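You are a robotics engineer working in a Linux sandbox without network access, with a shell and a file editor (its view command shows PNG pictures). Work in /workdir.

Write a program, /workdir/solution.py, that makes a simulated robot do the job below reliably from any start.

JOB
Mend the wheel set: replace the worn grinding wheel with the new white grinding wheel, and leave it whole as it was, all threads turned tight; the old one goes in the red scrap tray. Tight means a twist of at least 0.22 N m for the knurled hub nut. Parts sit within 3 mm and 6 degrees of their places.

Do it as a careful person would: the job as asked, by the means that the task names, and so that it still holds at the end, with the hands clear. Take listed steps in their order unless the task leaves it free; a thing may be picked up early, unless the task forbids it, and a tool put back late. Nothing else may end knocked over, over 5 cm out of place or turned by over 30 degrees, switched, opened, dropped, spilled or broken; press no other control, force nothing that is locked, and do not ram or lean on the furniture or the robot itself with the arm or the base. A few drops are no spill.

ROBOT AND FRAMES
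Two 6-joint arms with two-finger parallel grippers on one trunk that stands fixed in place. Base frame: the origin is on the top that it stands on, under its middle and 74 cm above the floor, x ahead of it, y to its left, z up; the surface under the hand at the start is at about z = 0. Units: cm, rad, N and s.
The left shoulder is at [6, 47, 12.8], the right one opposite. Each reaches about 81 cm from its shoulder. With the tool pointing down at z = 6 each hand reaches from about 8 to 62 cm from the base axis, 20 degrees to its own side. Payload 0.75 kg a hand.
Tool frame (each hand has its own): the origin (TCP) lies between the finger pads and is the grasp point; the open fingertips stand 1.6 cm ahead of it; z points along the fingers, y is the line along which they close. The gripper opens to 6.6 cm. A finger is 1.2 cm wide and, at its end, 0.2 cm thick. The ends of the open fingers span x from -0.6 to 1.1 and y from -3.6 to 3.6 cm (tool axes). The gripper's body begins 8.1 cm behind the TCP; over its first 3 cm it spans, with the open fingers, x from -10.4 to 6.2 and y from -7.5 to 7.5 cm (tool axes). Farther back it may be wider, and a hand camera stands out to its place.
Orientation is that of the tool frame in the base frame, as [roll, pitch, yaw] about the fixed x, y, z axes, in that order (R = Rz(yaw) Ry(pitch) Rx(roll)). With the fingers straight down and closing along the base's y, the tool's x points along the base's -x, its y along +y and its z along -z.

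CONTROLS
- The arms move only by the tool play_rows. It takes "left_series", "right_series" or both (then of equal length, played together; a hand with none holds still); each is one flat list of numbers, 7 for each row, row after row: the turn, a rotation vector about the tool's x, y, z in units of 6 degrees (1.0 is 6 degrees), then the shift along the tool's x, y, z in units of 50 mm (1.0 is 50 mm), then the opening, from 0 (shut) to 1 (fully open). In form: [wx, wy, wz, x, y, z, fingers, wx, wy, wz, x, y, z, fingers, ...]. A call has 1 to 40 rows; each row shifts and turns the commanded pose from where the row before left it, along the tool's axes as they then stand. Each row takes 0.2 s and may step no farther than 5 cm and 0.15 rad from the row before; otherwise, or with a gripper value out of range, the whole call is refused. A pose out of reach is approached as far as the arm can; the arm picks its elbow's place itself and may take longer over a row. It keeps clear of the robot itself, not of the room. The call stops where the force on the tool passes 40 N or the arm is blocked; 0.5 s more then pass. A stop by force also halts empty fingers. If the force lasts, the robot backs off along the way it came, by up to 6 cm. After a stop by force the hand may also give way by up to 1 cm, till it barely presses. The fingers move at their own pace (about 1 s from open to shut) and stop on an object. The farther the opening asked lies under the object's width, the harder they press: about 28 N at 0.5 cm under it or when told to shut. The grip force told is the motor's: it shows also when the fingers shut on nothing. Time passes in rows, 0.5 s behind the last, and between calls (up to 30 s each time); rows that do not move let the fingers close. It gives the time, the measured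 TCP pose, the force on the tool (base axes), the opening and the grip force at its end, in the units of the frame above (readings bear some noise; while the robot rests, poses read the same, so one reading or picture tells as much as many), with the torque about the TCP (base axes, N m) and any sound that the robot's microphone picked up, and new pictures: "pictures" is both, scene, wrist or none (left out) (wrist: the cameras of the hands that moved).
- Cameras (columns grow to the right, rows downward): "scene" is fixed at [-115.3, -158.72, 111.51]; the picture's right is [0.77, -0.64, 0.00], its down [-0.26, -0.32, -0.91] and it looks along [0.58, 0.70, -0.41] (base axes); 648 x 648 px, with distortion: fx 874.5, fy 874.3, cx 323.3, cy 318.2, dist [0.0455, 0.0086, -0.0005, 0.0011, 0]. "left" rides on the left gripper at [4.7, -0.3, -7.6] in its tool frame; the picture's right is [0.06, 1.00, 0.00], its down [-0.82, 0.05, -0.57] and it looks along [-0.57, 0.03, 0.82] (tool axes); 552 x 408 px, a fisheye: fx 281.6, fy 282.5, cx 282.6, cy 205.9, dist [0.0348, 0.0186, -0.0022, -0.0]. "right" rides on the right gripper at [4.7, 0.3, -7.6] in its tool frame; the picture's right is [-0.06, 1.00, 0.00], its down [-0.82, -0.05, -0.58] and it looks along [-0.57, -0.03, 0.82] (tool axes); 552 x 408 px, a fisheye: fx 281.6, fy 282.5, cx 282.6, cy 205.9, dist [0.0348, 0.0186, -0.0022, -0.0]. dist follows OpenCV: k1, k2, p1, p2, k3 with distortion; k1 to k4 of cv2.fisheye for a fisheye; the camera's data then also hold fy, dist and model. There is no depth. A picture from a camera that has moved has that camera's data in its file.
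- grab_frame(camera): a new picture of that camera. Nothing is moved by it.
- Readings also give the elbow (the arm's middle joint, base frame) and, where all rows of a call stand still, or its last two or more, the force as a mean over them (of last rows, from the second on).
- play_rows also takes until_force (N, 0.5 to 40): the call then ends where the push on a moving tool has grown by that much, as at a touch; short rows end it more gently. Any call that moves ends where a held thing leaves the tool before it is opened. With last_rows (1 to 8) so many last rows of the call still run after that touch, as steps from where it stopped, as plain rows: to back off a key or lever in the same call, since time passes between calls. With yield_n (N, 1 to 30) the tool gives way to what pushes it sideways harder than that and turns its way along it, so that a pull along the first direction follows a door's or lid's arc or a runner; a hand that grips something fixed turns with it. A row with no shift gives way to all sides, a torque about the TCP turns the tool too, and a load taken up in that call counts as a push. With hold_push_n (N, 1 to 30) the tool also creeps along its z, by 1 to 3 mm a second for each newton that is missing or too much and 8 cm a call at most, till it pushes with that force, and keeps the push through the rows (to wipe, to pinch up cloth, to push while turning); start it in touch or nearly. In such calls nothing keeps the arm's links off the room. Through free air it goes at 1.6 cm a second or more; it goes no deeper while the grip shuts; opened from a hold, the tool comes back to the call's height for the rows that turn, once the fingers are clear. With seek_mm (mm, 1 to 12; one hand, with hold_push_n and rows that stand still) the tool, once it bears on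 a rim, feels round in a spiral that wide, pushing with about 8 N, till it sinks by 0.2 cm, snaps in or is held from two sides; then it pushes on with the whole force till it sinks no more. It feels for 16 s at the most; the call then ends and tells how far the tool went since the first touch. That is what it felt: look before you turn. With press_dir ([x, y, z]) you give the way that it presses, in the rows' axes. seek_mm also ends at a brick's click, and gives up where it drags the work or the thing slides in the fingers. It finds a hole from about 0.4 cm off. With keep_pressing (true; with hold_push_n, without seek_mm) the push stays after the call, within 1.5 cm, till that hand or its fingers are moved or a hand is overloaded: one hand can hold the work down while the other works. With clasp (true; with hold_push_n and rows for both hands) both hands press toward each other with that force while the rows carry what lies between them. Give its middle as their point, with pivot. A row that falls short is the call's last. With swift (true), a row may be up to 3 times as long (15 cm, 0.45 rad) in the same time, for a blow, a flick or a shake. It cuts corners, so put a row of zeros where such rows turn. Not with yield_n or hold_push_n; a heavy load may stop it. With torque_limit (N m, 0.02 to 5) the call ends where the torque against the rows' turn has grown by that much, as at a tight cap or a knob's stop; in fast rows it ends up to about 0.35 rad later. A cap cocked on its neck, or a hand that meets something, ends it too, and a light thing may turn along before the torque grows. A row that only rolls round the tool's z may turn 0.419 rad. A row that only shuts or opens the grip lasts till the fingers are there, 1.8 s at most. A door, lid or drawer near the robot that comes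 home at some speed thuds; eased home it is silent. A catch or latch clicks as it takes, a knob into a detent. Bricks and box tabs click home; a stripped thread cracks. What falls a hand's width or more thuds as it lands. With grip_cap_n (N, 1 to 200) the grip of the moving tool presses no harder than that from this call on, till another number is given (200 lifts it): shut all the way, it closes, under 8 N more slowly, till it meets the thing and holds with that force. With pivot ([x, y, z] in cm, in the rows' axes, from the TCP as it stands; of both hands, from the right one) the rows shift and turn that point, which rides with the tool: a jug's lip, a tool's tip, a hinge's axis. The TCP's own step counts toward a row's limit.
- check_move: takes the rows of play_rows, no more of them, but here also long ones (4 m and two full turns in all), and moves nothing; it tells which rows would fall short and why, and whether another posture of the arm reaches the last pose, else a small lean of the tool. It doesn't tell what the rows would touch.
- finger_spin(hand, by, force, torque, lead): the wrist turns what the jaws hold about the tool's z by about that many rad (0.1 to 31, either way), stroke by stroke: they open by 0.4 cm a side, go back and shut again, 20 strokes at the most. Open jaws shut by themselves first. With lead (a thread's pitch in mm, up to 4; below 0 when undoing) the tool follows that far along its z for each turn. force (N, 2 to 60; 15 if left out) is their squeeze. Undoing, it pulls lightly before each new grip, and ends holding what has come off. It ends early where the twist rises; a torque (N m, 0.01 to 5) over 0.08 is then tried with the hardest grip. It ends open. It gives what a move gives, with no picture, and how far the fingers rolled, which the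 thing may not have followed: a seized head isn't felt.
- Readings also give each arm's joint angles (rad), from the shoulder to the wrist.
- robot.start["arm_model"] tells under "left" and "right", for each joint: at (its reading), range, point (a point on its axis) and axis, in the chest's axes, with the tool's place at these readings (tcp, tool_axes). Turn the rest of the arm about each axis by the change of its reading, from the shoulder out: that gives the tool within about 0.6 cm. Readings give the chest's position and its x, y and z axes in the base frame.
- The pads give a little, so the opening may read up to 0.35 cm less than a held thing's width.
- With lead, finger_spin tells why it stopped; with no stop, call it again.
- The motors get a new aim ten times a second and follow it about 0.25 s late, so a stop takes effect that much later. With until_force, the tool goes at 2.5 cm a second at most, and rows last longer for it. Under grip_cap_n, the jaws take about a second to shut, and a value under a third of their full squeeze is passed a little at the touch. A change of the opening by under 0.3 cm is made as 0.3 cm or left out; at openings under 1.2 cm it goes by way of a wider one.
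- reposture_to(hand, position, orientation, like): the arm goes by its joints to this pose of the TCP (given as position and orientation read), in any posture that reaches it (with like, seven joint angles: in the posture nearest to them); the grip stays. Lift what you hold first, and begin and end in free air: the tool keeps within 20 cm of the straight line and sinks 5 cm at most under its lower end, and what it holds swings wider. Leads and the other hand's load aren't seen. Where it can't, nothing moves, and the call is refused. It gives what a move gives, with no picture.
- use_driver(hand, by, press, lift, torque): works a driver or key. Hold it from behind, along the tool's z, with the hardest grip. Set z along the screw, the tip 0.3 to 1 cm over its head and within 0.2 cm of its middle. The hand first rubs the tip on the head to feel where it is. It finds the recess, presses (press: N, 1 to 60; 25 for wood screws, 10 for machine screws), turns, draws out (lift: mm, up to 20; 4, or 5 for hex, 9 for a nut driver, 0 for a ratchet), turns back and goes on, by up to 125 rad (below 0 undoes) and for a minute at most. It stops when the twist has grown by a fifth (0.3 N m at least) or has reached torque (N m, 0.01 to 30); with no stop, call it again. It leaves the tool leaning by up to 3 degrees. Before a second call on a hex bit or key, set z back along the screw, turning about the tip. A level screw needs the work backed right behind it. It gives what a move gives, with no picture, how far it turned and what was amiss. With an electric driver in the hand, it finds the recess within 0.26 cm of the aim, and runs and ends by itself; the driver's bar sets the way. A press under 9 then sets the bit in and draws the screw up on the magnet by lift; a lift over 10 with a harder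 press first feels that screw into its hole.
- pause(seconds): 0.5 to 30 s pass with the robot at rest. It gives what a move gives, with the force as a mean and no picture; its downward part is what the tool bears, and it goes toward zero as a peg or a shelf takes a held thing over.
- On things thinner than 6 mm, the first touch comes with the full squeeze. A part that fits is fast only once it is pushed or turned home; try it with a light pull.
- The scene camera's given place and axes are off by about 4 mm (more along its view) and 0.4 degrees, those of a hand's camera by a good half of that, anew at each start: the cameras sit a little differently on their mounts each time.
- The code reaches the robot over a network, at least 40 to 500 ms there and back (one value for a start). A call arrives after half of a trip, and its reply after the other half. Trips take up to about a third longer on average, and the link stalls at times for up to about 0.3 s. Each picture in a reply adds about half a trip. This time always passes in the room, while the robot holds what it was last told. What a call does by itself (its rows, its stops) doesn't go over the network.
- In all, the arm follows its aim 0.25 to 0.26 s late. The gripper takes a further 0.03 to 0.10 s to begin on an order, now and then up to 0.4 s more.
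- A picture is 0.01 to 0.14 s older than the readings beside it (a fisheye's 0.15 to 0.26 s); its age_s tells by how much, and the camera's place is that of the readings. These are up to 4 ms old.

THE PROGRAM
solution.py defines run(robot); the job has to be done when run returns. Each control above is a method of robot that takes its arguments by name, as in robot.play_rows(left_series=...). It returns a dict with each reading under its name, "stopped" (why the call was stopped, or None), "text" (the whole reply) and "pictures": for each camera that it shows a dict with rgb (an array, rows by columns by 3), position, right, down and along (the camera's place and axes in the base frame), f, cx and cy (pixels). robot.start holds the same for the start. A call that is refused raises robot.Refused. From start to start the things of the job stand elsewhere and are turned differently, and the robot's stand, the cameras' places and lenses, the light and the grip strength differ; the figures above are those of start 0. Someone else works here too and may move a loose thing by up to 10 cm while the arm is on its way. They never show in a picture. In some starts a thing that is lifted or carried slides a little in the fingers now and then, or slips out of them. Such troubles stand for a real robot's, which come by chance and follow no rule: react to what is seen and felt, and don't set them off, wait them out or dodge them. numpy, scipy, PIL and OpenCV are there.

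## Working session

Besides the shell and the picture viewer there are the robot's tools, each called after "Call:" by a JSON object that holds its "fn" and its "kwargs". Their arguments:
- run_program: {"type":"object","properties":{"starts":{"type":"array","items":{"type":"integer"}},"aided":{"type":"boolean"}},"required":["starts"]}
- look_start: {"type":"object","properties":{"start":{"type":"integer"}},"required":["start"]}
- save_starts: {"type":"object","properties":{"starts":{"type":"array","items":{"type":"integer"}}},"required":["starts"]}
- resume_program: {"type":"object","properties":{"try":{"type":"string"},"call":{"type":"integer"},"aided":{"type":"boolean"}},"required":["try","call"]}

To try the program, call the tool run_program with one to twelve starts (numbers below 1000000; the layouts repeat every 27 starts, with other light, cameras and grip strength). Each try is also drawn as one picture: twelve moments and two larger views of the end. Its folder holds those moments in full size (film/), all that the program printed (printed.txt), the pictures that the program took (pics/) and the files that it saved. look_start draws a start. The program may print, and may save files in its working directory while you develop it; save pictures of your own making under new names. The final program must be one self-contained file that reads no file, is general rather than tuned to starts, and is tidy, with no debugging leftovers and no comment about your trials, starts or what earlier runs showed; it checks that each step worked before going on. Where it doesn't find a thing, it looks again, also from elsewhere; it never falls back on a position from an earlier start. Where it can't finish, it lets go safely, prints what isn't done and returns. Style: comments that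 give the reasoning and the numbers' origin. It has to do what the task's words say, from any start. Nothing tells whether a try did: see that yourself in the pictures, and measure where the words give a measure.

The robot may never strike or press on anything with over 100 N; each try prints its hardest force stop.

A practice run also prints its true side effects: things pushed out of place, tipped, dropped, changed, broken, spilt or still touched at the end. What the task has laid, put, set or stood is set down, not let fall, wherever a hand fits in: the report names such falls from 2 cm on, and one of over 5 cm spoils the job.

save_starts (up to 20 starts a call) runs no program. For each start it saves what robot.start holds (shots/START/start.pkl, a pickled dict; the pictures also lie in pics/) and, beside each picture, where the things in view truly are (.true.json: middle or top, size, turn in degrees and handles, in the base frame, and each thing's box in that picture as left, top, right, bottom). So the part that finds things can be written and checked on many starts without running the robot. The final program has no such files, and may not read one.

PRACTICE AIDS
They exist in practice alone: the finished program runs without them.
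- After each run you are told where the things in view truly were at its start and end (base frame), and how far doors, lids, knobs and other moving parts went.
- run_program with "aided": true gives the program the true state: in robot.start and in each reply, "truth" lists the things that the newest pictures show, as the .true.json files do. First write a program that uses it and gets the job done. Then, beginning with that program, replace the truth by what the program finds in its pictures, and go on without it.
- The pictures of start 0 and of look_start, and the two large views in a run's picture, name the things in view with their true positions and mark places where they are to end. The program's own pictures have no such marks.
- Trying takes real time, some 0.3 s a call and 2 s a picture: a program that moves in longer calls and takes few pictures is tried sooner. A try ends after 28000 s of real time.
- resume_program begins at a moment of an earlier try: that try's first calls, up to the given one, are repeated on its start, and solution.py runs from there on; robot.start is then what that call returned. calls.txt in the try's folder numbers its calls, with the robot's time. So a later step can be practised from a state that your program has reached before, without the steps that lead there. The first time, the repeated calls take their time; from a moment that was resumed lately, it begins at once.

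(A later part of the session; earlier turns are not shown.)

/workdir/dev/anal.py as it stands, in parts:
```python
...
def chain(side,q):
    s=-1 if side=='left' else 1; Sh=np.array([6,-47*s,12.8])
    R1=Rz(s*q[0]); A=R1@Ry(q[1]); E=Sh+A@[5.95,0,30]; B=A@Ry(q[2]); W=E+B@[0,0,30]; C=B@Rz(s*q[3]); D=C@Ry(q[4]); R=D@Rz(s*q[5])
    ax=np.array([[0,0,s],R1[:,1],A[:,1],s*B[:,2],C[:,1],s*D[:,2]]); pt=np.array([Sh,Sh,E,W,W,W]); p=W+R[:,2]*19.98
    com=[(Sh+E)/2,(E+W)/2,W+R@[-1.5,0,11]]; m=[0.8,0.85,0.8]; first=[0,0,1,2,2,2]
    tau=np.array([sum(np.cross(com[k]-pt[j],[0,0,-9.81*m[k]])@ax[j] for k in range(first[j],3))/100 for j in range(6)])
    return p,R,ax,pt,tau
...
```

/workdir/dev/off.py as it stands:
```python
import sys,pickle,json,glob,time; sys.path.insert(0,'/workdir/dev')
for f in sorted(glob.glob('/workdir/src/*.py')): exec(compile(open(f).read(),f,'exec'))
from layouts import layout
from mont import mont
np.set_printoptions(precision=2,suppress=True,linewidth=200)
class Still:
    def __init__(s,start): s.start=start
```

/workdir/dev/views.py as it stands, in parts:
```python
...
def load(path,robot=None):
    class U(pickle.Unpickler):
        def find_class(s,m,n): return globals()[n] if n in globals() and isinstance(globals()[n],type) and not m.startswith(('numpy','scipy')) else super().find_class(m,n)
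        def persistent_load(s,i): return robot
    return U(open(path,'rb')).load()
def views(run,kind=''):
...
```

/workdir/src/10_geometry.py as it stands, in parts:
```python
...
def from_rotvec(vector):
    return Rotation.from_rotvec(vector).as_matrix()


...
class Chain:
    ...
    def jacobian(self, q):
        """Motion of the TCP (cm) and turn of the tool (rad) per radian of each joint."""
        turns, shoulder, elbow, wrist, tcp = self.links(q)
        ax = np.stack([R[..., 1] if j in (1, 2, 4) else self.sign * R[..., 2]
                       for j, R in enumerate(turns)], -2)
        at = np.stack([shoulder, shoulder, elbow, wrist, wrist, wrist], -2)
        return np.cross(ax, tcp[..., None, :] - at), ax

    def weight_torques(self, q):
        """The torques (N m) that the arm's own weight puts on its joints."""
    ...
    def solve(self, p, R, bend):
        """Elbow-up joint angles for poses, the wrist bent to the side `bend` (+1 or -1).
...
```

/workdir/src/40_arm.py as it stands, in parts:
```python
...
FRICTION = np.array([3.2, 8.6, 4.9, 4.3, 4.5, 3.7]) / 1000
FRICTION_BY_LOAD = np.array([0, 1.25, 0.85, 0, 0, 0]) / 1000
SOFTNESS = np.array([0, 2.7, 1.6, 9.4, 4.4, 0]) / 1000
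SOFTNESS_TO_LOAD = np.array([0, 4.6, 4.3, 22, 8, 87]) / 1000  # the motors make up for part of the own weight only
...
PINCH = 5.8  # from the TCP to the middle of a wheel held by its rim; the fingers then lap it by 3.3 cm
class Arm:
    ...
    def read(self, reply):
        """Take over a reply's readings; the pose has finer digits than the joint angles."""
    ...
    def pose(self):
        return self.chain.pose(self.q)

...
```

```bash
cd /workdir; cat > dev/rec.py <<'E'
exec(open('/workdir/dev/views.py').read())
def records(run):
    (job,shift),_=load(sorted(glob.glob(run+'/s??.pkl'))[0]); R=pickle.load(open(run+'/rec.pkl','rb')); arms={a.side:a for a in job.arms}; aim={}; out=[]
    for r in R:
        a=arms[r['side']]; s=r['side']
        if r['call'] is None: aim[s]=a.as_read.pose(r['q']); continue
        name,kw=r['call']
        if name=='reposture_to': aim[s]=(np.array(kw['position']),Rotation.from_euler('xyz',kw['orientation']).as_matrix()); rows=[]
        elif s in aim:
            p,M=aim[s]; rows=np.reshape(kw[s+'_series'],(-1,7))
            for row in rows: p=p+M@row[3:6]*5; M=M@from_rotvec(row[:3]*np.radians(6))
            aim[s]=p,M
        else: continue
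        if r['stopped']: aim[s]=a.as_read.pose(r['q'])
        r['cmd']=aim[s]; r['qc']=a.as_read.solve(*aim[s],np.sign(r['q'][4])); r['arm']=a; r['name']=name; r['rows']=rows; out.append(r)
    return out
if __name__=='__main__' and len(sys.argv)>3:
    for r in records(sys.argv[1]):
        if int(sys.argv[2])<=r['n']<=int(sys.argv[3]):
            a=r['arm']; print(r['n'],'%.1f'%r['t'],r['side'][0],r['stack'][-3:-1],len(r['rows']),'cmd-q',((r['qc']-r['q'])*1000).round(),'rub',r['rub'].round(1),'lag',a.chain.pose(r['q'])[0]-a.chain.pose(r['goal'])[0],'F',r['F'],'w',r['weight'])
E
python3 dev/rec.py runs/025_start1 275 289; python3 dev/rec.py runs/025_start6 148 158;  python3 dev/rec.py runs/025_start4 274 284; cut -c1-250 runs/025_start6/log.txt | tail -42 | head -20
```

```text
275 545.5 l ['glide', 'play'] 8 cmd-q [ -3.  -7.  -6.  12.   3. -11.] rub [-0.9  1.   0.4  1.   1.  -1. ] lag [-0.13  0.09 -0.14] F [-6.3, 5.2, 3.9] w 0.0
276 546.9 l ['settle', 'play'] 2 cmd-q [ -3. -13. -13.   7.  -3.  -6.] rub [-0.9  0.8 -0.7  1.  -0.1 -1. ] lag [ 0.03 -0.04  0.05] F [-8.9, 7.7, 3.4] w 0.0
277 548.6 l ['glide', 'play'] 4 cmd-q [  5.  -8. -13.   6.  -5.   6.] rub [ 1.  1. -1.  1. -1.  1.] lag [ 0.2  -0.05  0.16] F [-8.5, 10.8, 3.7] w 0.0
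278 550.8 l ['glide', 'play'] 6 cmd-q [  3.  -7. -15.   4.  -0.   9.] rub [ 1.  1. -1.  1. -1.  1.] lag [ 0.16 -0.11  0.15] F [-8.3, 11.2, 3.8] w 0.0
279 552.2 l ['settle', 'play'] 2 cmd-q [ 2. -8. -6. -6.  7. 11.] rub [ 1.   1.  -0.1 -1.   0.7  1. ] lag [ 0.05 -0.09  0.1 ] F [2.4, -3.0, 1.7] w 0.0
280 553.5 l ['settle', 'play'] 2 cmd-q [  1. -14.   1.   3.   6.   2.] rub [ 0.8  0.8  0.8 -1.   1.   1. ] lag [-0.14  0.05 -0.2 ] F [3.7, -4.6, 0.6] w 0.0
281 554.9 l ['settle', 'play'] 2 cmd-q [ -0. -24.  -1.  14.  -1.  -7.] rub [ 0.5  0.3  0.8  1.   0.3 -1. ] lag [-0.17  0.06 -0.11] F [-1.6, 1.1, 0.4] w 0.0
282 556.2 l ['settle', 'play'] 2 cmd-q [ -1. -27.  -7.   5.  -2.  -3.] rub [ 0.3  0.2  0.2  1.  -1.  -1. ] lag [ 0.06 -0.06  0.  ] F [-0.4, 1.0, -1.2] w 0.0
283 559.0 l ['fingers', 'play'] 5 cmd-q [  0. -36.  -6.  11.   2.  -7.] rub [0. 0. 0. 0. 0. 0.] lag [ 0.2  -0.03  0.13] F [-5.0, 5.1, -1.2] w 1.5
284 560.4 l ['fingers', 'play'] 1 cmd-q [  0. -35.  -5.  12.   2.  -4.] rub [0. 0. 0. 0. 0. 0.] lag [ 0.21 -0.04  0.16] F [-2.8, 3.6, -0.4] w 1.5
285 562.0 l ['glide', 'play'] 3 cmd-q [  0. -94.  -3.  10.   4.   7.] rub [-0.  -1.   0.7 -1.  -0.2  1. ] lag [ 0.2  -0.02 -1.02] F [14.8, -17.6, -12.7] w 5.0
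286 563.7 l ['glide', 'play'] 3 cmd-q [  0. -18. -13.  14.   6.   4.] rub [ 0.  1.  0.  1.  0. -1.] lag [ 0.3  -0.12  0.41] F [-3.7, 4.5, -0.5] w 5.0
287 566.3 l ['fingers', 'play'] 8 cmd-q [  0. -35.  -7.   2.   4.   5.] rub [0. 0. 0. 0. 0. 0.] lag [ 0.27 -0.11  0.37] F [-1.9, 0.4, -1.7] w 2.0
288 569.4 l ['glide', 'play'] 11 cmd-q [ -5. -54.   5.   4.   6.  -4.] rub [-1. -1.  1. -1.  1. -1.] lag [ 0.07 -0.04 -0.08] F [10.3, -11.6, -6.2] w 0.0
289 572.0 l ['glide', 'play'] 8 cmd-q [ -0. -54. -10.   1.   1.   2.] rub [-0.5 -1.  -1.  -1.   1.   1. ] lag [0.19 0.01 0.  ] F [-1.3, -0.4, -5.7] w 0.0
148 275.6 l ['carry', 'play'] 13 cmd-q [  3. -24.   8.  -2. -12.   3.] rub [ 1.  1. -1.  1.  1.  1.] lag [ 0.06  0.01 -0.38] F [-0.5, -6.3, 0.2] w 0.0
149 276.7 l ['settle', 'play'] 2 cmd-q [  3. -61.  -3.  -5.  -3.   1.] rub [ 1.  -1.   1.  -0.7 -1.   0.5] lag [ 0.08  0.06 -0.45] F [-1.7, -26.4, -0.9] w 0.0
150 277.7 l ['settle', 'play'] 2 cmd-q [  1. -36. -40.   1.  19.  -1.] rub [ 1.  -0.2 -1.   0.1  1.   0.4] lag [-0.03  0.04 -0.38] F [-0.3, -11.9, -3.0] w 0.0
151 278.8 l ['settle', 'play'] 2 cmd-q [ -1.  -7. -21.   1.   4.  -6.] rub [ 0.5  1.  -1.   1.   1.  -0.3] lag [-0.14 -0.01  0.56] F [0.2, 11.4, -3.3] w 0.0
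152 279.8 l ['settle', 'play'] 2 cmd-q [ -3.  -5. -11.  -2.   0.  -2.] rub [ 0.  1.  1. -0. -1. -1.] lag [-0.04  0.01  0.08] F [0.0, -4.4, 0.9] w 0.0
153 280.9 l ['rest', 'play'] 2 cmd-q [ -2. -29.  -4.  -2.  -2.   0.] rub [0. 0. 0. 0. 0. 0.] lag [ 0.03 -0.1   0.45] F [-1.9, -13.8, 1.7] w 0.0
155 282.9 l ['glide', 'play'] 4 cmd-q [ -3. -32.  -9.   0.  -3.  -2.] rub [-0.1 -0.2  1.   0.  -1.   0.2] lag [0.08 0.06 0.07] F [-1.9, -12.2, -1.9] w 0.0
156 283.9 l ['settle', 'play'] 2 cmd-q [ -1.  -4. -29.   6.   7.   1.] rub [-0.   1.  -0.8  0.9 -0.8  0.6] lag [ 0.16 -0.09  0.01] F [0.9, 13.1, -2.4] w 0.0
157 284.7 l ['settle', 'play'] 2 cmd-q [  3.  -2. -35.   8.  21.   4.] rub [ 0.7  1.  -1.   1.   1.   1. ] lag [ 0.15 -0.09  0.02] F [1.5, 12.6, -2.8] w 0.0
274 441.4 l ['glide', 'play'] 8 cmd-q [-0.  7. -3. -5.  1.  7.] rub [ 1.   1.   0.2 -1.  -1.   1. ] lag [-0.05  0.02  0.07] F [-1.9, -0.5, 3.6] w 0.0
275 442.7 l ['glide', 'play'] 4 cmd-q [ -5. -28.   6.  -8.   2.   3.] rub [-1. -1.  1. -1. -1.  1.] lag [-0.12 -0.   -0.05] F [-6.1, -1.6, -6.3] w 0.0
276 444.5 l ['glide', 'play'] 6 cmd-q [ -6. -27.   6.  -9.  -2.   1.] rub [-1. -1.  1. -1. -1.  1.] lag [-0.12  0.    0.  ] F [-5.7, -2.0, -5.6] w 0.0
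277 445.4 l ['settle', 'play'] 2 cmd-q [ -6. -24.   3.  -8.  -2.  -2.] rub [-1.  -0.9  1.  -1.  -1.   0.2] lag [0.05 0.03 0.02] F [-4.1, -1.7, -4.9] w 0.0
278 447.0 l ['fingers', 'play'] 5 cmd-q [ -2. -13.  -2.  -7.   4.  -1.] rub [0. 0. 0. 0. 0. 0.] lag [0.08 0.05 0.04] F [0.1, -0.5, -2.1] w 1.5
279 447.9 l ['fingers', 'play'] 1 cmd-q [ -2. -13.  -3.  -6.   5.   3.] rub [0. 0. 0. 0. 0. 0.] lag [0.07 0.05 0.04] F [-0.9, -1.3, -0.1] w 1.5
280 449.1 l ['glide', 'play'] 3 cmd-q [ -2. -31.   3. -11.  15.  -4.] rub [-0.1 -1.   0.6  0.9  1.  -1. ] lag [0.05 0.04 0.03] F [-4.6, -4.5, -11.9] w 5.0
281 450.8 l ['glide', 'play'] 6 cmd-q [ -4. -30.  -6. -12.  16.   3.] rub [-0.3 -1.  -0.2  1.   1.  -1. ] lag [ 0.08  0.07 -0.  ] F [-1.2, -0.7, -11.6] w 5.0
282 453.4 l ['glide', 'play'] 10 cmd-q [ -2. -32. -12. -19.  13.  -1.] rub [-0.6 -1.  -1.  -0.6  1.  -1. ] lag [ 0.06 -0.04  0.01] F [1.1, 0.8, -11.5] w 5.0
283 455.4 l ['glide', 'play'] 7 cmd-q [ -2. -29. -12. -22.   9.  -2.] rub [-0.8 -1.  -1.  -1.   1.  -1. ] lag [ 0.05 -0.07  0.13] F [-0.1, 0.1, -11.9] w 5.0
284 458.9 l ['carry', 'play'] 14 cmd-q [ -3.  -6. -14. -25.   7.   6.] rub [-1.  1. -1. -1. -1.  1.] lag [-0.02 -0.18  0.15] F [2.3, 8.3, -2.4] w 5.0
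#130 239s       TRUTH brass thrust collar [34.2  7.5  7.3] -> [34.   7.7  2.6] 0
#131 241s       TRUTH brass thrust collar [34.   7.7  2.6] -> [34.   7.8  2.3] 0
#133 243s       TRUTH brass thrust collar [34.   7.8  2.3] -> [33.9  7.7  0.9] 1
#133 245s   ease left True z 1.97 lag [-0.05 -0.    0.09] gap 4.42 true [15.9  0.2  0.9] tilt 1
#137 249s   search collar 1 [33.59  7.27  0.    0.  ] 0.86
#137 249s   refind True collar [33.64  7.3  -0.  ] err [ 0.03 -0.15 -0.05] tilt 0.0/0 true [33.9, 7.6, 0.8]
#137 249s saved s02
#137 249s PICK flange left bearing 120 roll 0 clear 2.5 [ 1.3   0.2   1.42 -0.05  1.52  0.29]
#142 265s   ease left True z 14.31 lag [ 0.04 -0.01  0.01] gap 6.6 
#143 266s   ease left True z 13.89 lag [ 0.03  0.05 -0.01] gap 6.6 
#145 268s   ease left True z 14.81 lag [-0.    0.05 -0.28] gap 5.67 true [ 0.   0.  13.8] tilt 1
#146 270s   ease left True z 17.00 lag [ 0.05  0.03 -0.47] gap 5.67 true [ 0.1  0.  16. ] tilt 1
#147 272s   ease left True z 19.74 lag [ 0.01  0.07 -0.51] gap 5.67 true [ 0.1  0.  18.7] tilt 1
#154 281s   grip [-0.01 -0.01  1.85] [  0.   -0.  -57.3] flange [  1.74 -10.78   7.  ] err [-0.07 -0.02  0.  ] tilt 0.5/1 true [2.1, -10.6, 7.8] slack [-0.03  0.   -0.08]
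#154 281s LOWER flange [  1.71 -10.65   0.  ] bearing 135 clear 1.3 [ 1.66  0.99  0.47 -0.05  1.67  0.91]
#155 281s       TRUTH steel flange [  2.1 -10.6   7.8] -> [  2.2 -10.4   2.5] 0
#157 285s    play_rows  ["left hand out of reach, approached as far as the arm can: row 1 (row 1: the arm would meet the robot's body; short by 0.3 cm and 0.017 rad)"]
#157 285s MISHAP the left hand met something
#158 285s ['worn wheel [17.71  7.32  6.9 ] err [ 0.   -0.03 -0.05] tilt 0.0/0 true [18.0, 7.5, 7.6]', 'spacer [17.71  7.35  8.2 ] (no truth)', 'pink wheel [17.71  7.34 10.7 ] err [ 0.   -0.01 -0.05] tilt 0.0/0 true [18.0, 7.5, 11.4]', 'flange [  1.74
#158 285s Traceback (most recent call last):
```

```bash
cd /workdir; cat > dev/t_servo.py <<'E'
exec(open('/workdir/dev/rec.py').read().split("if __name__")[0])
for run in sys.argv[1:]:
  R=records(run)
  for side in('left','right'):
    D=[r for r in R if r['side']==side and not r['stopped'] and np.isfinite(r['qc']).all()]
    for r in D:
        a=r['arm']; q=r['q']; r['own']=a.chain.weight_torques(q); sh,tu=a.chain.jacobian(q); r['load']=-r['weight']/100*(sh+np.cross(tu,PINCH*a.chain.pose(q)[1][:,2]))[:,2]
    for k,r in enumerate(D): r['dq']=r['q']-D[k-1]['q']
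    free=[r for r in D if not {'descend','roll','fingers','rest','screw_on'}&set(r['stack']) ]
    print(run,side,len(free),'max J2 torque held',max([abs(r['own'][1]+r['load'][1]) for r in D if r['weight']==5 and 'carry' in r['stack']]+[0]),'max any',max(abs(r['own'][1]+r['load'][1]) for r in D))
    for j in range(6):
        U=[r for r in free if abs(r['rub'][j])>.99 and r['dq'][j]*r['rub'][j]>0.015 and r['name']=='play_rows']
        A=np.array([[r['rub'][j],r['rub'][j]*abs(r['own'][j]+r['load'][j]),-r['own'][j],-r['load'][j],1] for r in U]); y=np.array([(r['qc']-r['q'])[j] for r in U])*1000
        old=A[:,:4]@np.array([FRICTION[j],FRICTION_BY_LOAD[j],SOFTNESS[j],SOFTNESS_TO_LOAD[j]])*1000
        w=np.ones(len(y))
        for _ in range(5): c=np.linalg.solve((A.T*w)@A+1e-3*np.eye(5),(A.T*w)@y); w=1/(1+((y-A@c)/4)**2)
        print('   J%d n=%d'%(j+1,len(U)),c,'mad new %.1f old %.1f'%(np.median(np.abs(y-A@c)),np.median(np.abs(y-old))), 'rms %.1f %.1f'%(np.std(y-A@c),np.sqrt(np.mean((y-old)**2))))
E
python3 dev/t_servo.py runs/025_start1 runs/025_start4 runs/025_start6
```

```text
runs/025_start1 left 117 max J2 torque held 7.2655388207012574 max any 14.110839482145844
   J1 n=21 [ 3.73 -7.37 -6.37  2.06 -0.59] mad new 0.8 old 1.0 rms 1.3 1.3
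   J2 n=36 [20.18  0.38  3.56  3.78  7.05] mad new 1.5 old 2.4 rms 2.3 3.8
   J3 n=42 [17.54 -2.09  0.2   3.98 -3.85] mad new 2.7 old 3.0 rms 3.8 4.4
   J4 n=25 [ 3.1   1.8   5.46 10.21  2.41] mad new 1.2 old 2.3 rms 3.0 5.8
   J5 n=39 [ 5.19 -3.18  6.66  8.57 -0.71] mad new 2.0 old 2.8 rms 3.1 3.3
   J6 n=44 [ 4.69 -0.    0.    0.   -1.54] mad new 3.0 old 3.5 rms 4.4 4.7
runs/025_start1 right 99 max J2 torque held 4.620584865607073 max any 12.393407112716522
   J1 n=5 [  4.61 -31.81  28.41   3.96  -1.69] mad new 0.1 old 0.5 rms 1.1 1.7
   J2 n=14 [ 5.84  1.69  2.33  3.91 -3.59] mad new 1.5 old 2.4 rms 4.0 4.4
   J3 n=24 [-1.34  2.97  1.22 -2.98 -2.64] mad new 2.2 old 2.9 rms 3.6 4.4
   J4 n=8 [-1.18  5.14 18.31  8.48 -1.24] mad new 0.5 old 5.3 rms 1.1 5.6
   J5 n=20 [  8.68 -13.56   9.22  18.53  -1.23] mad new 2.6 old 3.3 rms 3.4 4.7
   J6 n=10 [ 2.24  0.    0.   -0.   -0.96] mad new 2.0 old 2.0 rms 2.8 3.2
runs/025_start4 left 139 max J2 torque held 7.354320094423706 max any 10.581314847108441
   J1 n=17 [  3.4   -3.94  37.61 -12.67  -0.2 ] mad new 1.2 old 1.6 rms 2.6 2.7
   J2 n=35 [12.08  0.7   2.97  4.5   0.57] mad new 2.9 old 2.5 rms 3.9 4.3
   J3 n=39 [ 8.77 -0.32  1.9   3.58  2.26] mad new 1.8 old 3.1 rms 3.3 4.3
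   J4 n=29 [ 3.36  3.06 13.34 13.68 -0.04] mad new 1.2 old 3.8 rms 2.9 5.1
   J5 n=50 [ 3.68 -0.51  8.86  7.87 -2.34] mad new 2.2 old 2.9 rms 3.9 4.6
   J6 n=30 [ 2.3  -0.   -0.    0.    0.71] mad new 2.7 old 3.4 rms 4.4 4.9
runs/025_start4 right 192 max J2 torque held 4.4539869068950875 max any 10.951729797575467
   J1 n=10 [  3.77 -45.47  14.44   0.     0.22] mad new 0.8 old 1.5 rms 2.5 2.7
   J2 n=52 [13.55  0.67  4.32  5.72  9.93] mad new 2.9 old 4.5 rms 4.7 6.6
   J3 n=84 [ 5.15  0.48  0.52  1.35 -5.73] mad new 2.9 old 3.5 rms 5.8 6.1
   J4 n=8 [ -2.87   2.57 -23.26  18.63  -6.55] mad new 1.0 old 3.1 rms 2.0 5.2
   J5 n=79 [ 6.75 -1.01  3.51  6.42  2.51] mad new 3.3 old 3.7 rms 5.8 6.9
   J6 n=13 [ 2.96  0.    0.   -0.   -1.53] mad new 3.0 old 2.7 rms 6.9 7.8
runs/025_start6 left 67 max J2 torque held 0 max any 11.329879364728129
   J1 n=3 [ 3.26 -1.66 -1.98  0.   -0.22] mad new 0.2 old 0.3 rms 0.1 0.4
   J2 n=6 [20.86 -0.15  7.58  0.   43.03] mad new 0.4 old 7.3 rms 0.9 8.7
   J3 n=26 [ 24.32  -3.5  -11.24   0.   -55.72] mad new 3.7 old 3.7 rms 7.6 7.8Traceback (most recent call last):
  File "/workdir/dev/t_servo.py", line 14, in <module>
    old=A[:,:4]@np.array([FRICTION[j],FRICTION_BY_LOAD[j],SOFTNESS[j],SOFTNESS_TO_LOAD[j]])*1000
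        ~^^^^^^
IndexError: too many indices for array: array is 1-dimensional, but 2 were indexed
```

```bash
cd /workdir; ls; wc -l src/*.py dev/*.py; cat dev/build.sh; cat src/10_geometry.py src/20_things.py
```

```text
__pycache__
dev
old
pics
runs
shots
solution.py
src
start0
   199 src/10_geometry.py
   170 src/20_things.py
   264 src/30_vision.py
   189 src/40_arm.py
   110 src/50_room.py
   235 src/60_ways.py
   161 src/70_survey.py
   262 src/80_handling.py
    35 src/90_job.py
    33 dev/anal.py
    36 dev/anal2.py
    28 dev/base0.py
    56 dev/base1.py
    12 dev/cam0.py
    32 dev/coll0.py
    59 dev/dbg.py
    20 dev/dims.py
    26 dev/exp1.py
    11 dev/exp10.py
    17 dev/exp2.py
    32 dev/exp3.py
    23 dev/exp4.py
    10 dev/exp5.py
    24 dev/exp6.py
    32 dev/exp7.py
    16 dev/exp8.py
    43 dev/exp9.py
    66 dev/exp_common.py
    42 dev/feas.py
    13 dev/fitlog.py
    18 dev/kin.py
    11 dev/layouts.py
    28 dev/mock.py
    11 dev/mont.py
     7 dev/off.py
    58 dev/r_job.py
    21 dev/r_survey.py
    20 dev/rec.py
    22 dev/servo.py
    23 dev/servo2.py
     2 dev/sub.py
    10 dev/t_col.py
    17 dev/t_map.py
     9 dev/t_mast.py
    17 dev/t_plan.py
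    13 dev/t_ring.py
    17 dev/t_servo.py
    24 dev/t_sites.py
     6 dev/t_surv.py
    11 dev/t_why.py
    22 dev/views.py
   133 dev/vis1.py
    16 dev/why.py
  2772 total
#!/bin/sh
# usage: build.sh [extra files]
cd /workdir; cat src/*.py "$@" > solution.py; python3 -m py_compile solution.py
import itertools

import numpy as np
import cv2
from scipy.spatial.transform import Rotation

UP = np.array([0.0, 0.0, 1.0])


class Trouble(Exception):
    """The job can't go on."""


class Mishap(Trouble):
    """A step went wrong in a way that is worth another attempt."""


# ---------------------------------------------------------------- geometry

def about(axis, angle):
    """Rotation matrices about a coordinate axis (0, 1, 2), for one angle or an array of them."""
    R, i, j = np.zeros(np.shape(angle) + (3, 3)), (axis + 1) % 3, (axis + 2) % 3
    R[..., axis, axis], R[..., i, i], R[..., j, j] = 1, np.cos(angle), np.cos(angle)
    R[..., j, i], R[..., i, j] = np.sin(angle), -np.sin(angle)
    return R


def from_rotvec(vector):
    return Rotation.from_rotvec(vector).as_matrix()


def to_rotvec(matrix):
    return Rotation.from_matrix(matrix).as_rotvec()


def unit(v):
    return v / (np.linalg.norm(v, axis=-1, keepdims=True) + 1e-12)


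def wrap(angle):
    return (angle + np.pi) % (2 * np.pi) - np.pi


def heading(angle):
    return np.array([np.cos(angle), np.sin(angle), 0.0])


def axes(z, x):
    """The frame with this z axis whose x axis is as near to `x` as can be."""
    z = unit(np.asarray(z, float))
    x = unit(x - z * np.dot(x, z))
    return np.column_stack([x, np.cross(z, x), z])


def between(poses, step=1.5, turn=0.08):
    """Poses (position, rotation) along straight lines through the given ones, as two arrays."""
    ps, Rs = [poses[0][0]], [poses[0][1]]
    for (p0, R0), (p1, R1) in zip(poses, poses[1:]):
        w = to_rotvec(R0.T @ R1)
        n = max(1, int(np.ceil(max(np.linalg.norm(p1 - p0) / step, np.linalg.norm(w) / turn))))
        for t in np.arange(1, n + 1) / n:
            ps.append(p0 + t * (p1 - p0))
            Rs.append(R0 @ from_rotvec(t * w))
    return np.array(ps), np.array(Rs)


# ---------------------------------------------------------------- kinematics

# Link vectors in cm with all joints at zero, worked out from robot.start["arm_model"].
UPPER_ARM, FOREARM, HAND = np.array([5.95, 0.0, 30.0]), 30.0, 19.98

# What the readings of an arm get wrong, with the spread expected of each figure: the zeros of
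# the six joints (the wrist's make up the stated 2 to 6 degrees), the base's place and lean,
# and the hand camera's place and turn on its mount (stated as about 2 mm and 0.2 degrees).
ERROR_SPREAD = np.r_[np.radians([0.8, 0.8, 0.8, 3, 3, 3]), [0.5] * 3, np.radians([0.6] * 2),
                     [0.25] * 3, np.radians([0.25] * 3)]


class Chain:
    """Kinematics of one arm. With `error` at zero it is the model that the readings follow."""

    def __init__(self, side, start):
        model = start["arm_model"][side]
        self.sign = np.sign(model["axis"][0][2])
        self.shoulder = np.add(model["point"][1], start["chest position"])
        self.limits = np.delete(model["range"], 2, axis=0).T
        self.error = np.zeros(len(ERROR_SPREAD))

    def base(self):
        return self.shoulder + self.error[6:9], from_rotvec(np.r_[self.error[9:11], 0.0])

    def links(self, q):
        """Orientations of the six links, then the places of shoulder, elbow, wrist and TCP."""
        q = np.asarray(q) + self.error[:6]
        shoulder, R = self.base()
        turns = []
        for j, axis in enumerate((2, 1, 1, 2, 1, 2)):
            R = R @ about(axis, q[..., j] * (self.sign if axis == 2 else 1))
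            turns.append(R)
        elbow = shoulder + turns[1] @ UPPER_ARM
        wrist = elbow + FOREARM * turns[2][..., 2]
        return turns, shoulder + 0 * elbow, elbow, wrist, wrist + HAND * R[..., 2]

    def pose(self, q):
        turns, _, _, _, tcp = self.links(q)
        return tcp, turns[5]

    def jacobian(self, q):
        """Motion of the TCP (cm) and turn of the tool (rad) per radian of each joint."""
        turns, shoulder, elbow, wrist, tcp = self.links(q)
        ax = np.stack([R[..., 1] if j in (1, 2, 4) else self.sign * R[..., 2]
                       for j, R in enumerate(turns)], -2)
        at = np.stack([shoulder, shoulder, elbow, wrist, wrist, wrist], -2)
        return np.cross(ax, tcp[..., None, :] - at), ax

    def weight_torques(self, q):
        """The torques (N m) that the arm's own weight puts on its joints."""
        turns = self.links(q)[0]
        # Mass times lever (kg m) of all that a joint carries; estimates that only have to fit the sag.
        hand = 0.08 * turns[5][:, 2]
        fore = hand + 0.45 * turns[2][:, 2]
        upper = fore + turns[1] @ [0.15, 0, 0.75]
        return (np.cross([upper, upper, fore, hand, hand, hand], -9.81 * UP) * self.jacobian(q)[1]).sum(1)

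    def solve(self, p, R, bend):
        """Elbow-up joint angles for poses, the wrist bent to the side `bend` (+1 or -1).

        NaN where out of reach; the limits are left to `margin`."""
        shoulder, lean = self.base()
        R = lean.T @ R
        d = (p - shoulder) @ lean - HAND * R[..., 2]
        upper, span = np.linalg.norm(UPPER_ARM), np.linalg.norm(d, axis=-1)
        span = np.where((span < upper + FOREARM - 0.1) & (span > 5), span, np.nan)
        yaw = np.arctan2(d[..., 1], d[..., 0])
        line = np.arctan2(np.hypot(d[..., 0], d[..., 1]), d[..., 2])
        lift = (line - np.arccos((upper ** 2 + span ** 2 - FOREARM ** 2) / (2 * upper * span))
                - np.arctan2(UPPER_ARM[0], UPPER_ARM[2]))
        fore = line + np.arccos((FOREARM ** 2 + span ** 2 - upper ** 2) / (2 * FOREARM * span))
        M = np.swapaxes(about(2, yaw) @ about(1, np.nan_to_num(fore)), -1, -2) @ R
        roll = np.arctan2(bend * M[..., 1, 2], bend * M[..., 0, 2])
        spin = np.arctan2(bend * M[..., 2, 1], -bend * M[..., 2, 0])
        pitch = bend * np.arccos(np.clip(M[..., 2, 2], -1, 1))
        q = np.stack([self.sign * yaw, lift, fore - lift, self.sign * roll, pitch, self.sign * spin], -1)
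        return wrap(q - self.error[:6])

    def margin(self, q):
        """How far (rad) the joints are from their ends; below zero also where there is no solution."""
        return np.nan_to_num(np.minimum(q - self.limits[0], self.limits[1] - q), nan=-1.0).min(-1)


BODY_SPHERES = 21  # so many of the hand's spheres, the last ones, are not on the fingers


def hand_spheres(gap):
    """The hand as spheres (x, y, z, radius) in the tool frame, the fingers `gap` cm apart.

    The rail and the bracket on -x have the stated spans; the fingers' taper is as the
    other hand's camera sees it."""
    finger = [(0.25, 0.2, 1.2, 0.45), (0.2, 0.7, -0.4, 0.8), (0.9, 1.2, -2.5, 1.1), (-0.9, 1.2, -2.5, 1.1),
              (2.0, 1.6, -5.0, 1.3), (-2.0, 1.6, -5.0, 1.3), (1.2, 1.6, -7.0, 1.3), (-1.2, 1.6, -7.0, 1.3)]
    spheres = [(x, s * (gap / 2 + y), z, r) for s in (-1, 1) for x, y, z, r in finger]
    spheres += [(x, y, z, 0.3) for x in (-2, 2) for y in (-7.2, -4.5, 4.5, 7.2) for z in (-8.4, -10.2)]
    spheres += [(4.5, 0, -9, 1.8), (0, 0, -12, 3), (0, 0, -16, 3.3), (-5, 0, -13, 2), (-8.3, 0, -13, 2.9)]
    return np.array(spheres)


def arm_spheres(chain, q, hand):
    """Centres (poses, spheres, 3) and radii of the spheres on the hand, upper arm and forearm."""
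    turns, shoulder, elbow, wrist, tcp = chain.links(np.atleast_2d(q))
    on_hand = tcp[:, None] + hand[:, :3] @ np.swapaxes(turns[5], 1, 2)
    on_arm = [shoulder + length * turns[1][..., 2] for length in (6, 12, 18, 24, 30)]
    on_arm += [elbow + t * (wrist - elbow) for t in np.linspace(0, 1, 6)]
    radii = [3.5, 3, 3, 3, 3, 3.6, 3.1, 3.1, 3.1, 3.1, 3.8]
    return np.concatenate([on_hand, np.stack(on_arm, 1)], 1), np.r_[hand[:, 3], radii]


def box_distance(excess):
    """Signed distance to a box or cylinder from how far a point lies beyond each of its half sizes."""
    return np.linalg.norm(np.maximum(excess, 0), axis=-1) + np.minimum(excess.max(-1), 0)


def rod_distance(P, a, b, radius):
    v = np.subtract(b, a)
    t = np.clip((P - a) @ v / (v @ v), 0, 1)
    return np.linalg.norm(P - a - t[..., None] * v, axis=-1) - radius


def sphere_gaps(P, radii, Q, other_radii):
    return (np.linalg.norm(P[:, :, None] - Q[:, None], axis=-1) - other_radii).min(2) - radii


def base_distance(P, shoulder):
    """Distance to an arm's base: its plate, its motor, the shoulder on that and the box behind it."""
    X = P - shoulder * [1, 1, 0]
    radial = np.hypot(X[..., 0], X[..., 1])
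    return np.min([box_distance(np.stack([radial - 10.5, X[..., 2] - 1.5], -1)),
                   box_distance(np.stack([radial - 6.5, X[..., 2] - 9.0], -1)),
                   box_distance(np.stack([radial - 5.5, X[..., 2] - 16.0], -1)),
                   box_distance(np.abs(X - [-14, 0, 0]) - [6.5, 5.5, 6.0])], 0)


# ---------------------------------------------------------------- the things

# Colours (RGB) of upward faces in even light; pictures are scaled so that the bench has its one.
COLOURS = {"bench": (140, 165, 195), "pink": (226, 160, 175), "label": (50, 85, 160),
           "white": (225, 224, 216), "black": (56, 57, 60), "brass": (190, 158, 70),
           "steel": (178, 180, 184), "green": (64, 138, 94), "tan": (170, 168, 158),
           "soot": (75, 75, 76), "faded": (90, 105, 135), "blue": (25, 45, 100),
           "red": (160, 38, 43), "grey": (130, 130, 128), "paper": (215, 210, 200)}


def disc(radius, foot, top, colour, bore=0.0):
    return ("disc", (radius, bore), foot, top, colour)


def block(half_x, half_y, foot, top, colour):
    return ("block", (half_x, half_y), foot, top, colour)


def wheel_shape(colour):
    """150 x 13 x 31.75 mm, as printed on the wheels' labels."""
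    return [disc(7.5, 0, 1.3, colour, 1.7), disc(3.97, 1.3, 1.31, "label", 1.7)]


# Sizes in cm as measured in pictures, each thing from the middle of its foot. The leaflet's
# block is thicker and wider than its sheet, since it is placed less exactly than the rest.
SHAPES = {
    "hub": [block(6, 6, 0, 1.05, "blue"), disc(2.4, 1.05, 5.9, "blue"), disc(2.9, 5.9, 6.9, "steel"),
            disc(1.52, 6.9, 14.9, "steel"), disc(1.3, 14.9, 16.65, "steel")],
    "worn wheel": [disc(7.5, 0, 1.3, "soot", 1.7), disc(6.85, 1.3, 1.305, "tan", 1.7),
                   disc(3.97, 1.3, 1.31, "faded", 1.7)],
    "white wheel": wheel_shape("white"), "pink wheel": wheel_shape("pink"),
    "spacer": [disc(2.9, 0, 2.5, "green", 1.7)], "flange": [disc(2.9, 0, 1.6, "steel", 1.7)],
    "collar": [disc(2.25, 0, 1.5, "brass", 1.7)], "nut": [disc(2.48, 0, 2.0, "black", 1.4)],
    "rest": [disc(4.5, 0, 0.63, "black"), disc(2.8, 0.63, 3.4, "white"), disc(1.2, 3.4, 4.3, "white")],
    "tray": [block(10, 11, 0, 3, "red")],
    "leaflet": [block(1.5, 22, 0, 32, "paper")],
    "mast foot": [disc(5.0, 0, 4.3, "grey"), disc(4.0, 4.3, 11, "blue")], "mast": [disc(3.0, 0, 52, "blue")],
}

# Height of each part's foot on the hub: the hub's shoulder plus the parts under it.
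SEATS = {"worn wheel": 6.9, "white wheel": 6.9, "spacer": 8.2, "pink wheel": 10.7, "flange": 12.0,
         "collar": 13.6, "nut": 15.15}
SPINDLE_TIP = 16.65
ON_REST, IN_TRAY = 3.4, 0.4  # heights of a wheel's foot there


def circle(radius, z, count=16):
    t = np.linspace(0, 2 * np.pi, count, endpoint=False)
    return np.column_stack([radius * np.cos(t), radius * np.sin(t), z + 0 * t])


def rectangle(half_x, half_y, z):
    points = circle(1, z, 24)
    points[:, :2] *= [half_x, half_y] / np.abs(points[:, :2]).max(1, keepdims=True)
    return points


def sheet(ys, zs, x=0.0):
    return np.array([(x, y, z) for y in ys for z in zs])


def wheel_marks(colour):
    return [(circle(7.0, 1.3), colour, True), (circle(4.6, 1.3), colour, True),
            (circle(3.5, 1.3), "label", True), (circle(8.5, 0.65), colour, False)]


def ring_marks(name):
    _, (radius, bore), _, top, colour = SHAPES[name][0]
    return [(circle(0.7 * radius + 0.3 * bore, top), colour, True), (circle(0.3 * radius + 0.7 * bore, top), colour, True),
            (circle(radius + 1.0, top / 2), colour, False)]


# How a thing is recognised: groups of points on and around it that must, or must not, have a colour.
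MARKS = {
    "pink wheel": wheel_marks("pink"), "white wheel": wheel_marks("white"),
    "worn wheel": [(circle(7.2, 1.3), "soot", True), (circle(6.2, 1.3), "tan", True),
                   (circle(4.6, 1.3), "tan", True), (circle(3.4, 1.3), "faded", True)],
    **{name: ring_marks(name) for name in ("spacer", "flange", "collar", "nut")},
    "rest": [(circle(2.1, 3.4), "white", True), (circle(3.9, 0.63), "black", True),
             (circle(5.4, 0), "black", False)],
    "tray": [(rectangle(9.2, 10.2, 2.5), "red", True), (rectangle(11.3, 12.3, 1.5), "red", False)],
    "leaflet": [(sheet((-20, 20), np.arange(2, 30, 3)), "paper", True),
                (sheet(np.arange(-18, 19, 3), (1.0, 29.5)), "paper", True),
                (sheet((-22.5, 22.5), np.arange(1, 14, 2)), "paper", False),
                (sheet(np.arange(-18, 19, 3), (-0.8,), -1.3), "paper", False)],
}


class Thing:
    """A thing of known shape, its pose, and what it is `on` (None: the bench)."""

    def __init__(self, name, p, R=None, on=None):
        self.name, self.pieces, self.on = name, SHAPES[name], on
        self.p, self.R = np.array(p, float), np.eye(3) if R is None else R
        self.radius, self.height = self.pieces[0][1][0], self.pieces[0][3]
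        self.is_wheel = name.endswith("wheel")
        self.outlined = name not in ("leaflet", "mast", "mast foot")  # those shapes are only rough

    def distance(self, P):
        X = (P - self.p) @ self.R
        radial = np.hypot(X[..., 0], X[..., 1])[..., None]
        found = []
        for kind, size, foot, top, _ in self.pieces:
            across = radial - size[0] if kind == "disc" else np.abs(X[..., :2]) - size
            along = np.abs(X[..., 2:] - (foot + top) / 2) - (top - foot) / 2
            found.append(box_distance(np.concatenate([across, along], -1)))
        return np.min(found, 0)

    def outline(self, eye, step):
        """Points on all edges that `eye` might see, and the edges' directions (own frame)."""
        eye = (eye - self.p) @ self.R
        points, tangents = [], []

        def line(a, b):
            count = int(np.linalg.norm(b - a) / step)
            points.append(a + np.outer((np.arange(count) + 0.5) / max(count, 1), b - a))
            tangents.append(np.tile(unit(b - a), (count, 1)))

        for kind, size, foot, top, _ in self.pieces:
            for z in (top, foot) if top - foot > 0.1 else (top,):
                if kind == "block":
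                    corners = np.array([(x * size[0], y * size[1], z)
                                        for x, y in ((1, 1), (1, -1), (-1, -1), (-1, 1))])
                    for i in range(4):
                        line(corners[i], corners[i - 1])
                else:
                    for radius in filter(None, size):
                        points.append(circle(radius, z, max(12, int(2 * np.pi * radius / step))))
                        tangents.append(np.cross(UP, points[-1]) / radius)
            if kind == "disc" and np.hypot(*eye[:2]) > size[0]:
                for side in (-1, 1):
                    t = np.arctan2(eye[1], eye[0]) + side * np.arccos(size[0] / np.hypot(*eye[:2]))
                    line(size[0] * heading(t) + foot * UP, size[0] * heading(t) + top * UP)
        return np.vstack(points), np.vstack(tangents)


def cast_rays(things, eye, rays):
    """For each ray: how far it goes, the colour it meets and a number for that face (0: bench)."""
    depth = np.where(rays[:, 2] < -1e-6, eye[2] / np.maximum(-rays[:, 2], 1e-6), 1e4)
    colour = np.tile(np.array(COLOURS["bench"], float), (len(rays), 1))
    face, number = np.zeros(len(rays), int), 0
    for thing in things:
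        o, d = (eye - thing.p) @ thing.R, rays @ thing.R
        d = np.where(np.abs(d) < 1e-9, 1e-9, d)
        a, b = d[:, 0] ** 2 + d[:, 1] ** 2, d[:, :2] @ o[:2]

        def through_tube(radius):
            square = b * b - a * (o[:2] @ o[:2] - radius ** 2)
            root = np.sqrt(np.maximum(square, 0))
            return (-b - root) / a, np.where(square > 0, (root - b) / a, -1e5)

        for kind, size, foot, top, name in thing.pieces:
            number += 2
            near, far = np.sort([(foot - o[2]) / d[:, 2], (top - o[2]) / d[:, 2]], axis=0)
            if kind == "disc":
                enter, leave = through_tube(size[0])
            else:
                walls = np.sort([(s * np.array(size) - o[:2]) / d[:, :2] for s in (-1, 1)], axis=0)
                enter, leave = walls[0].max(1), walls[1].min(1)
            t = np.maximum(near, enter)
            if kind == "disc" and size[1]:
                enter, out = through_tube(size[1])
                t = np.where((enter < t) & (t < out), out, t)
            hit = (t < np.minimum(far, leave)) & (t > 0) & (t < depth)
            upright = (t > near)[hit]
            depth[hit], face[hit] = t[hit], number + upright
            colour[hit] = np.outer(np.where(upright, 0.72, 1.0), COLOURS[name])  # sides get less light
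    return depth, colour, face
```

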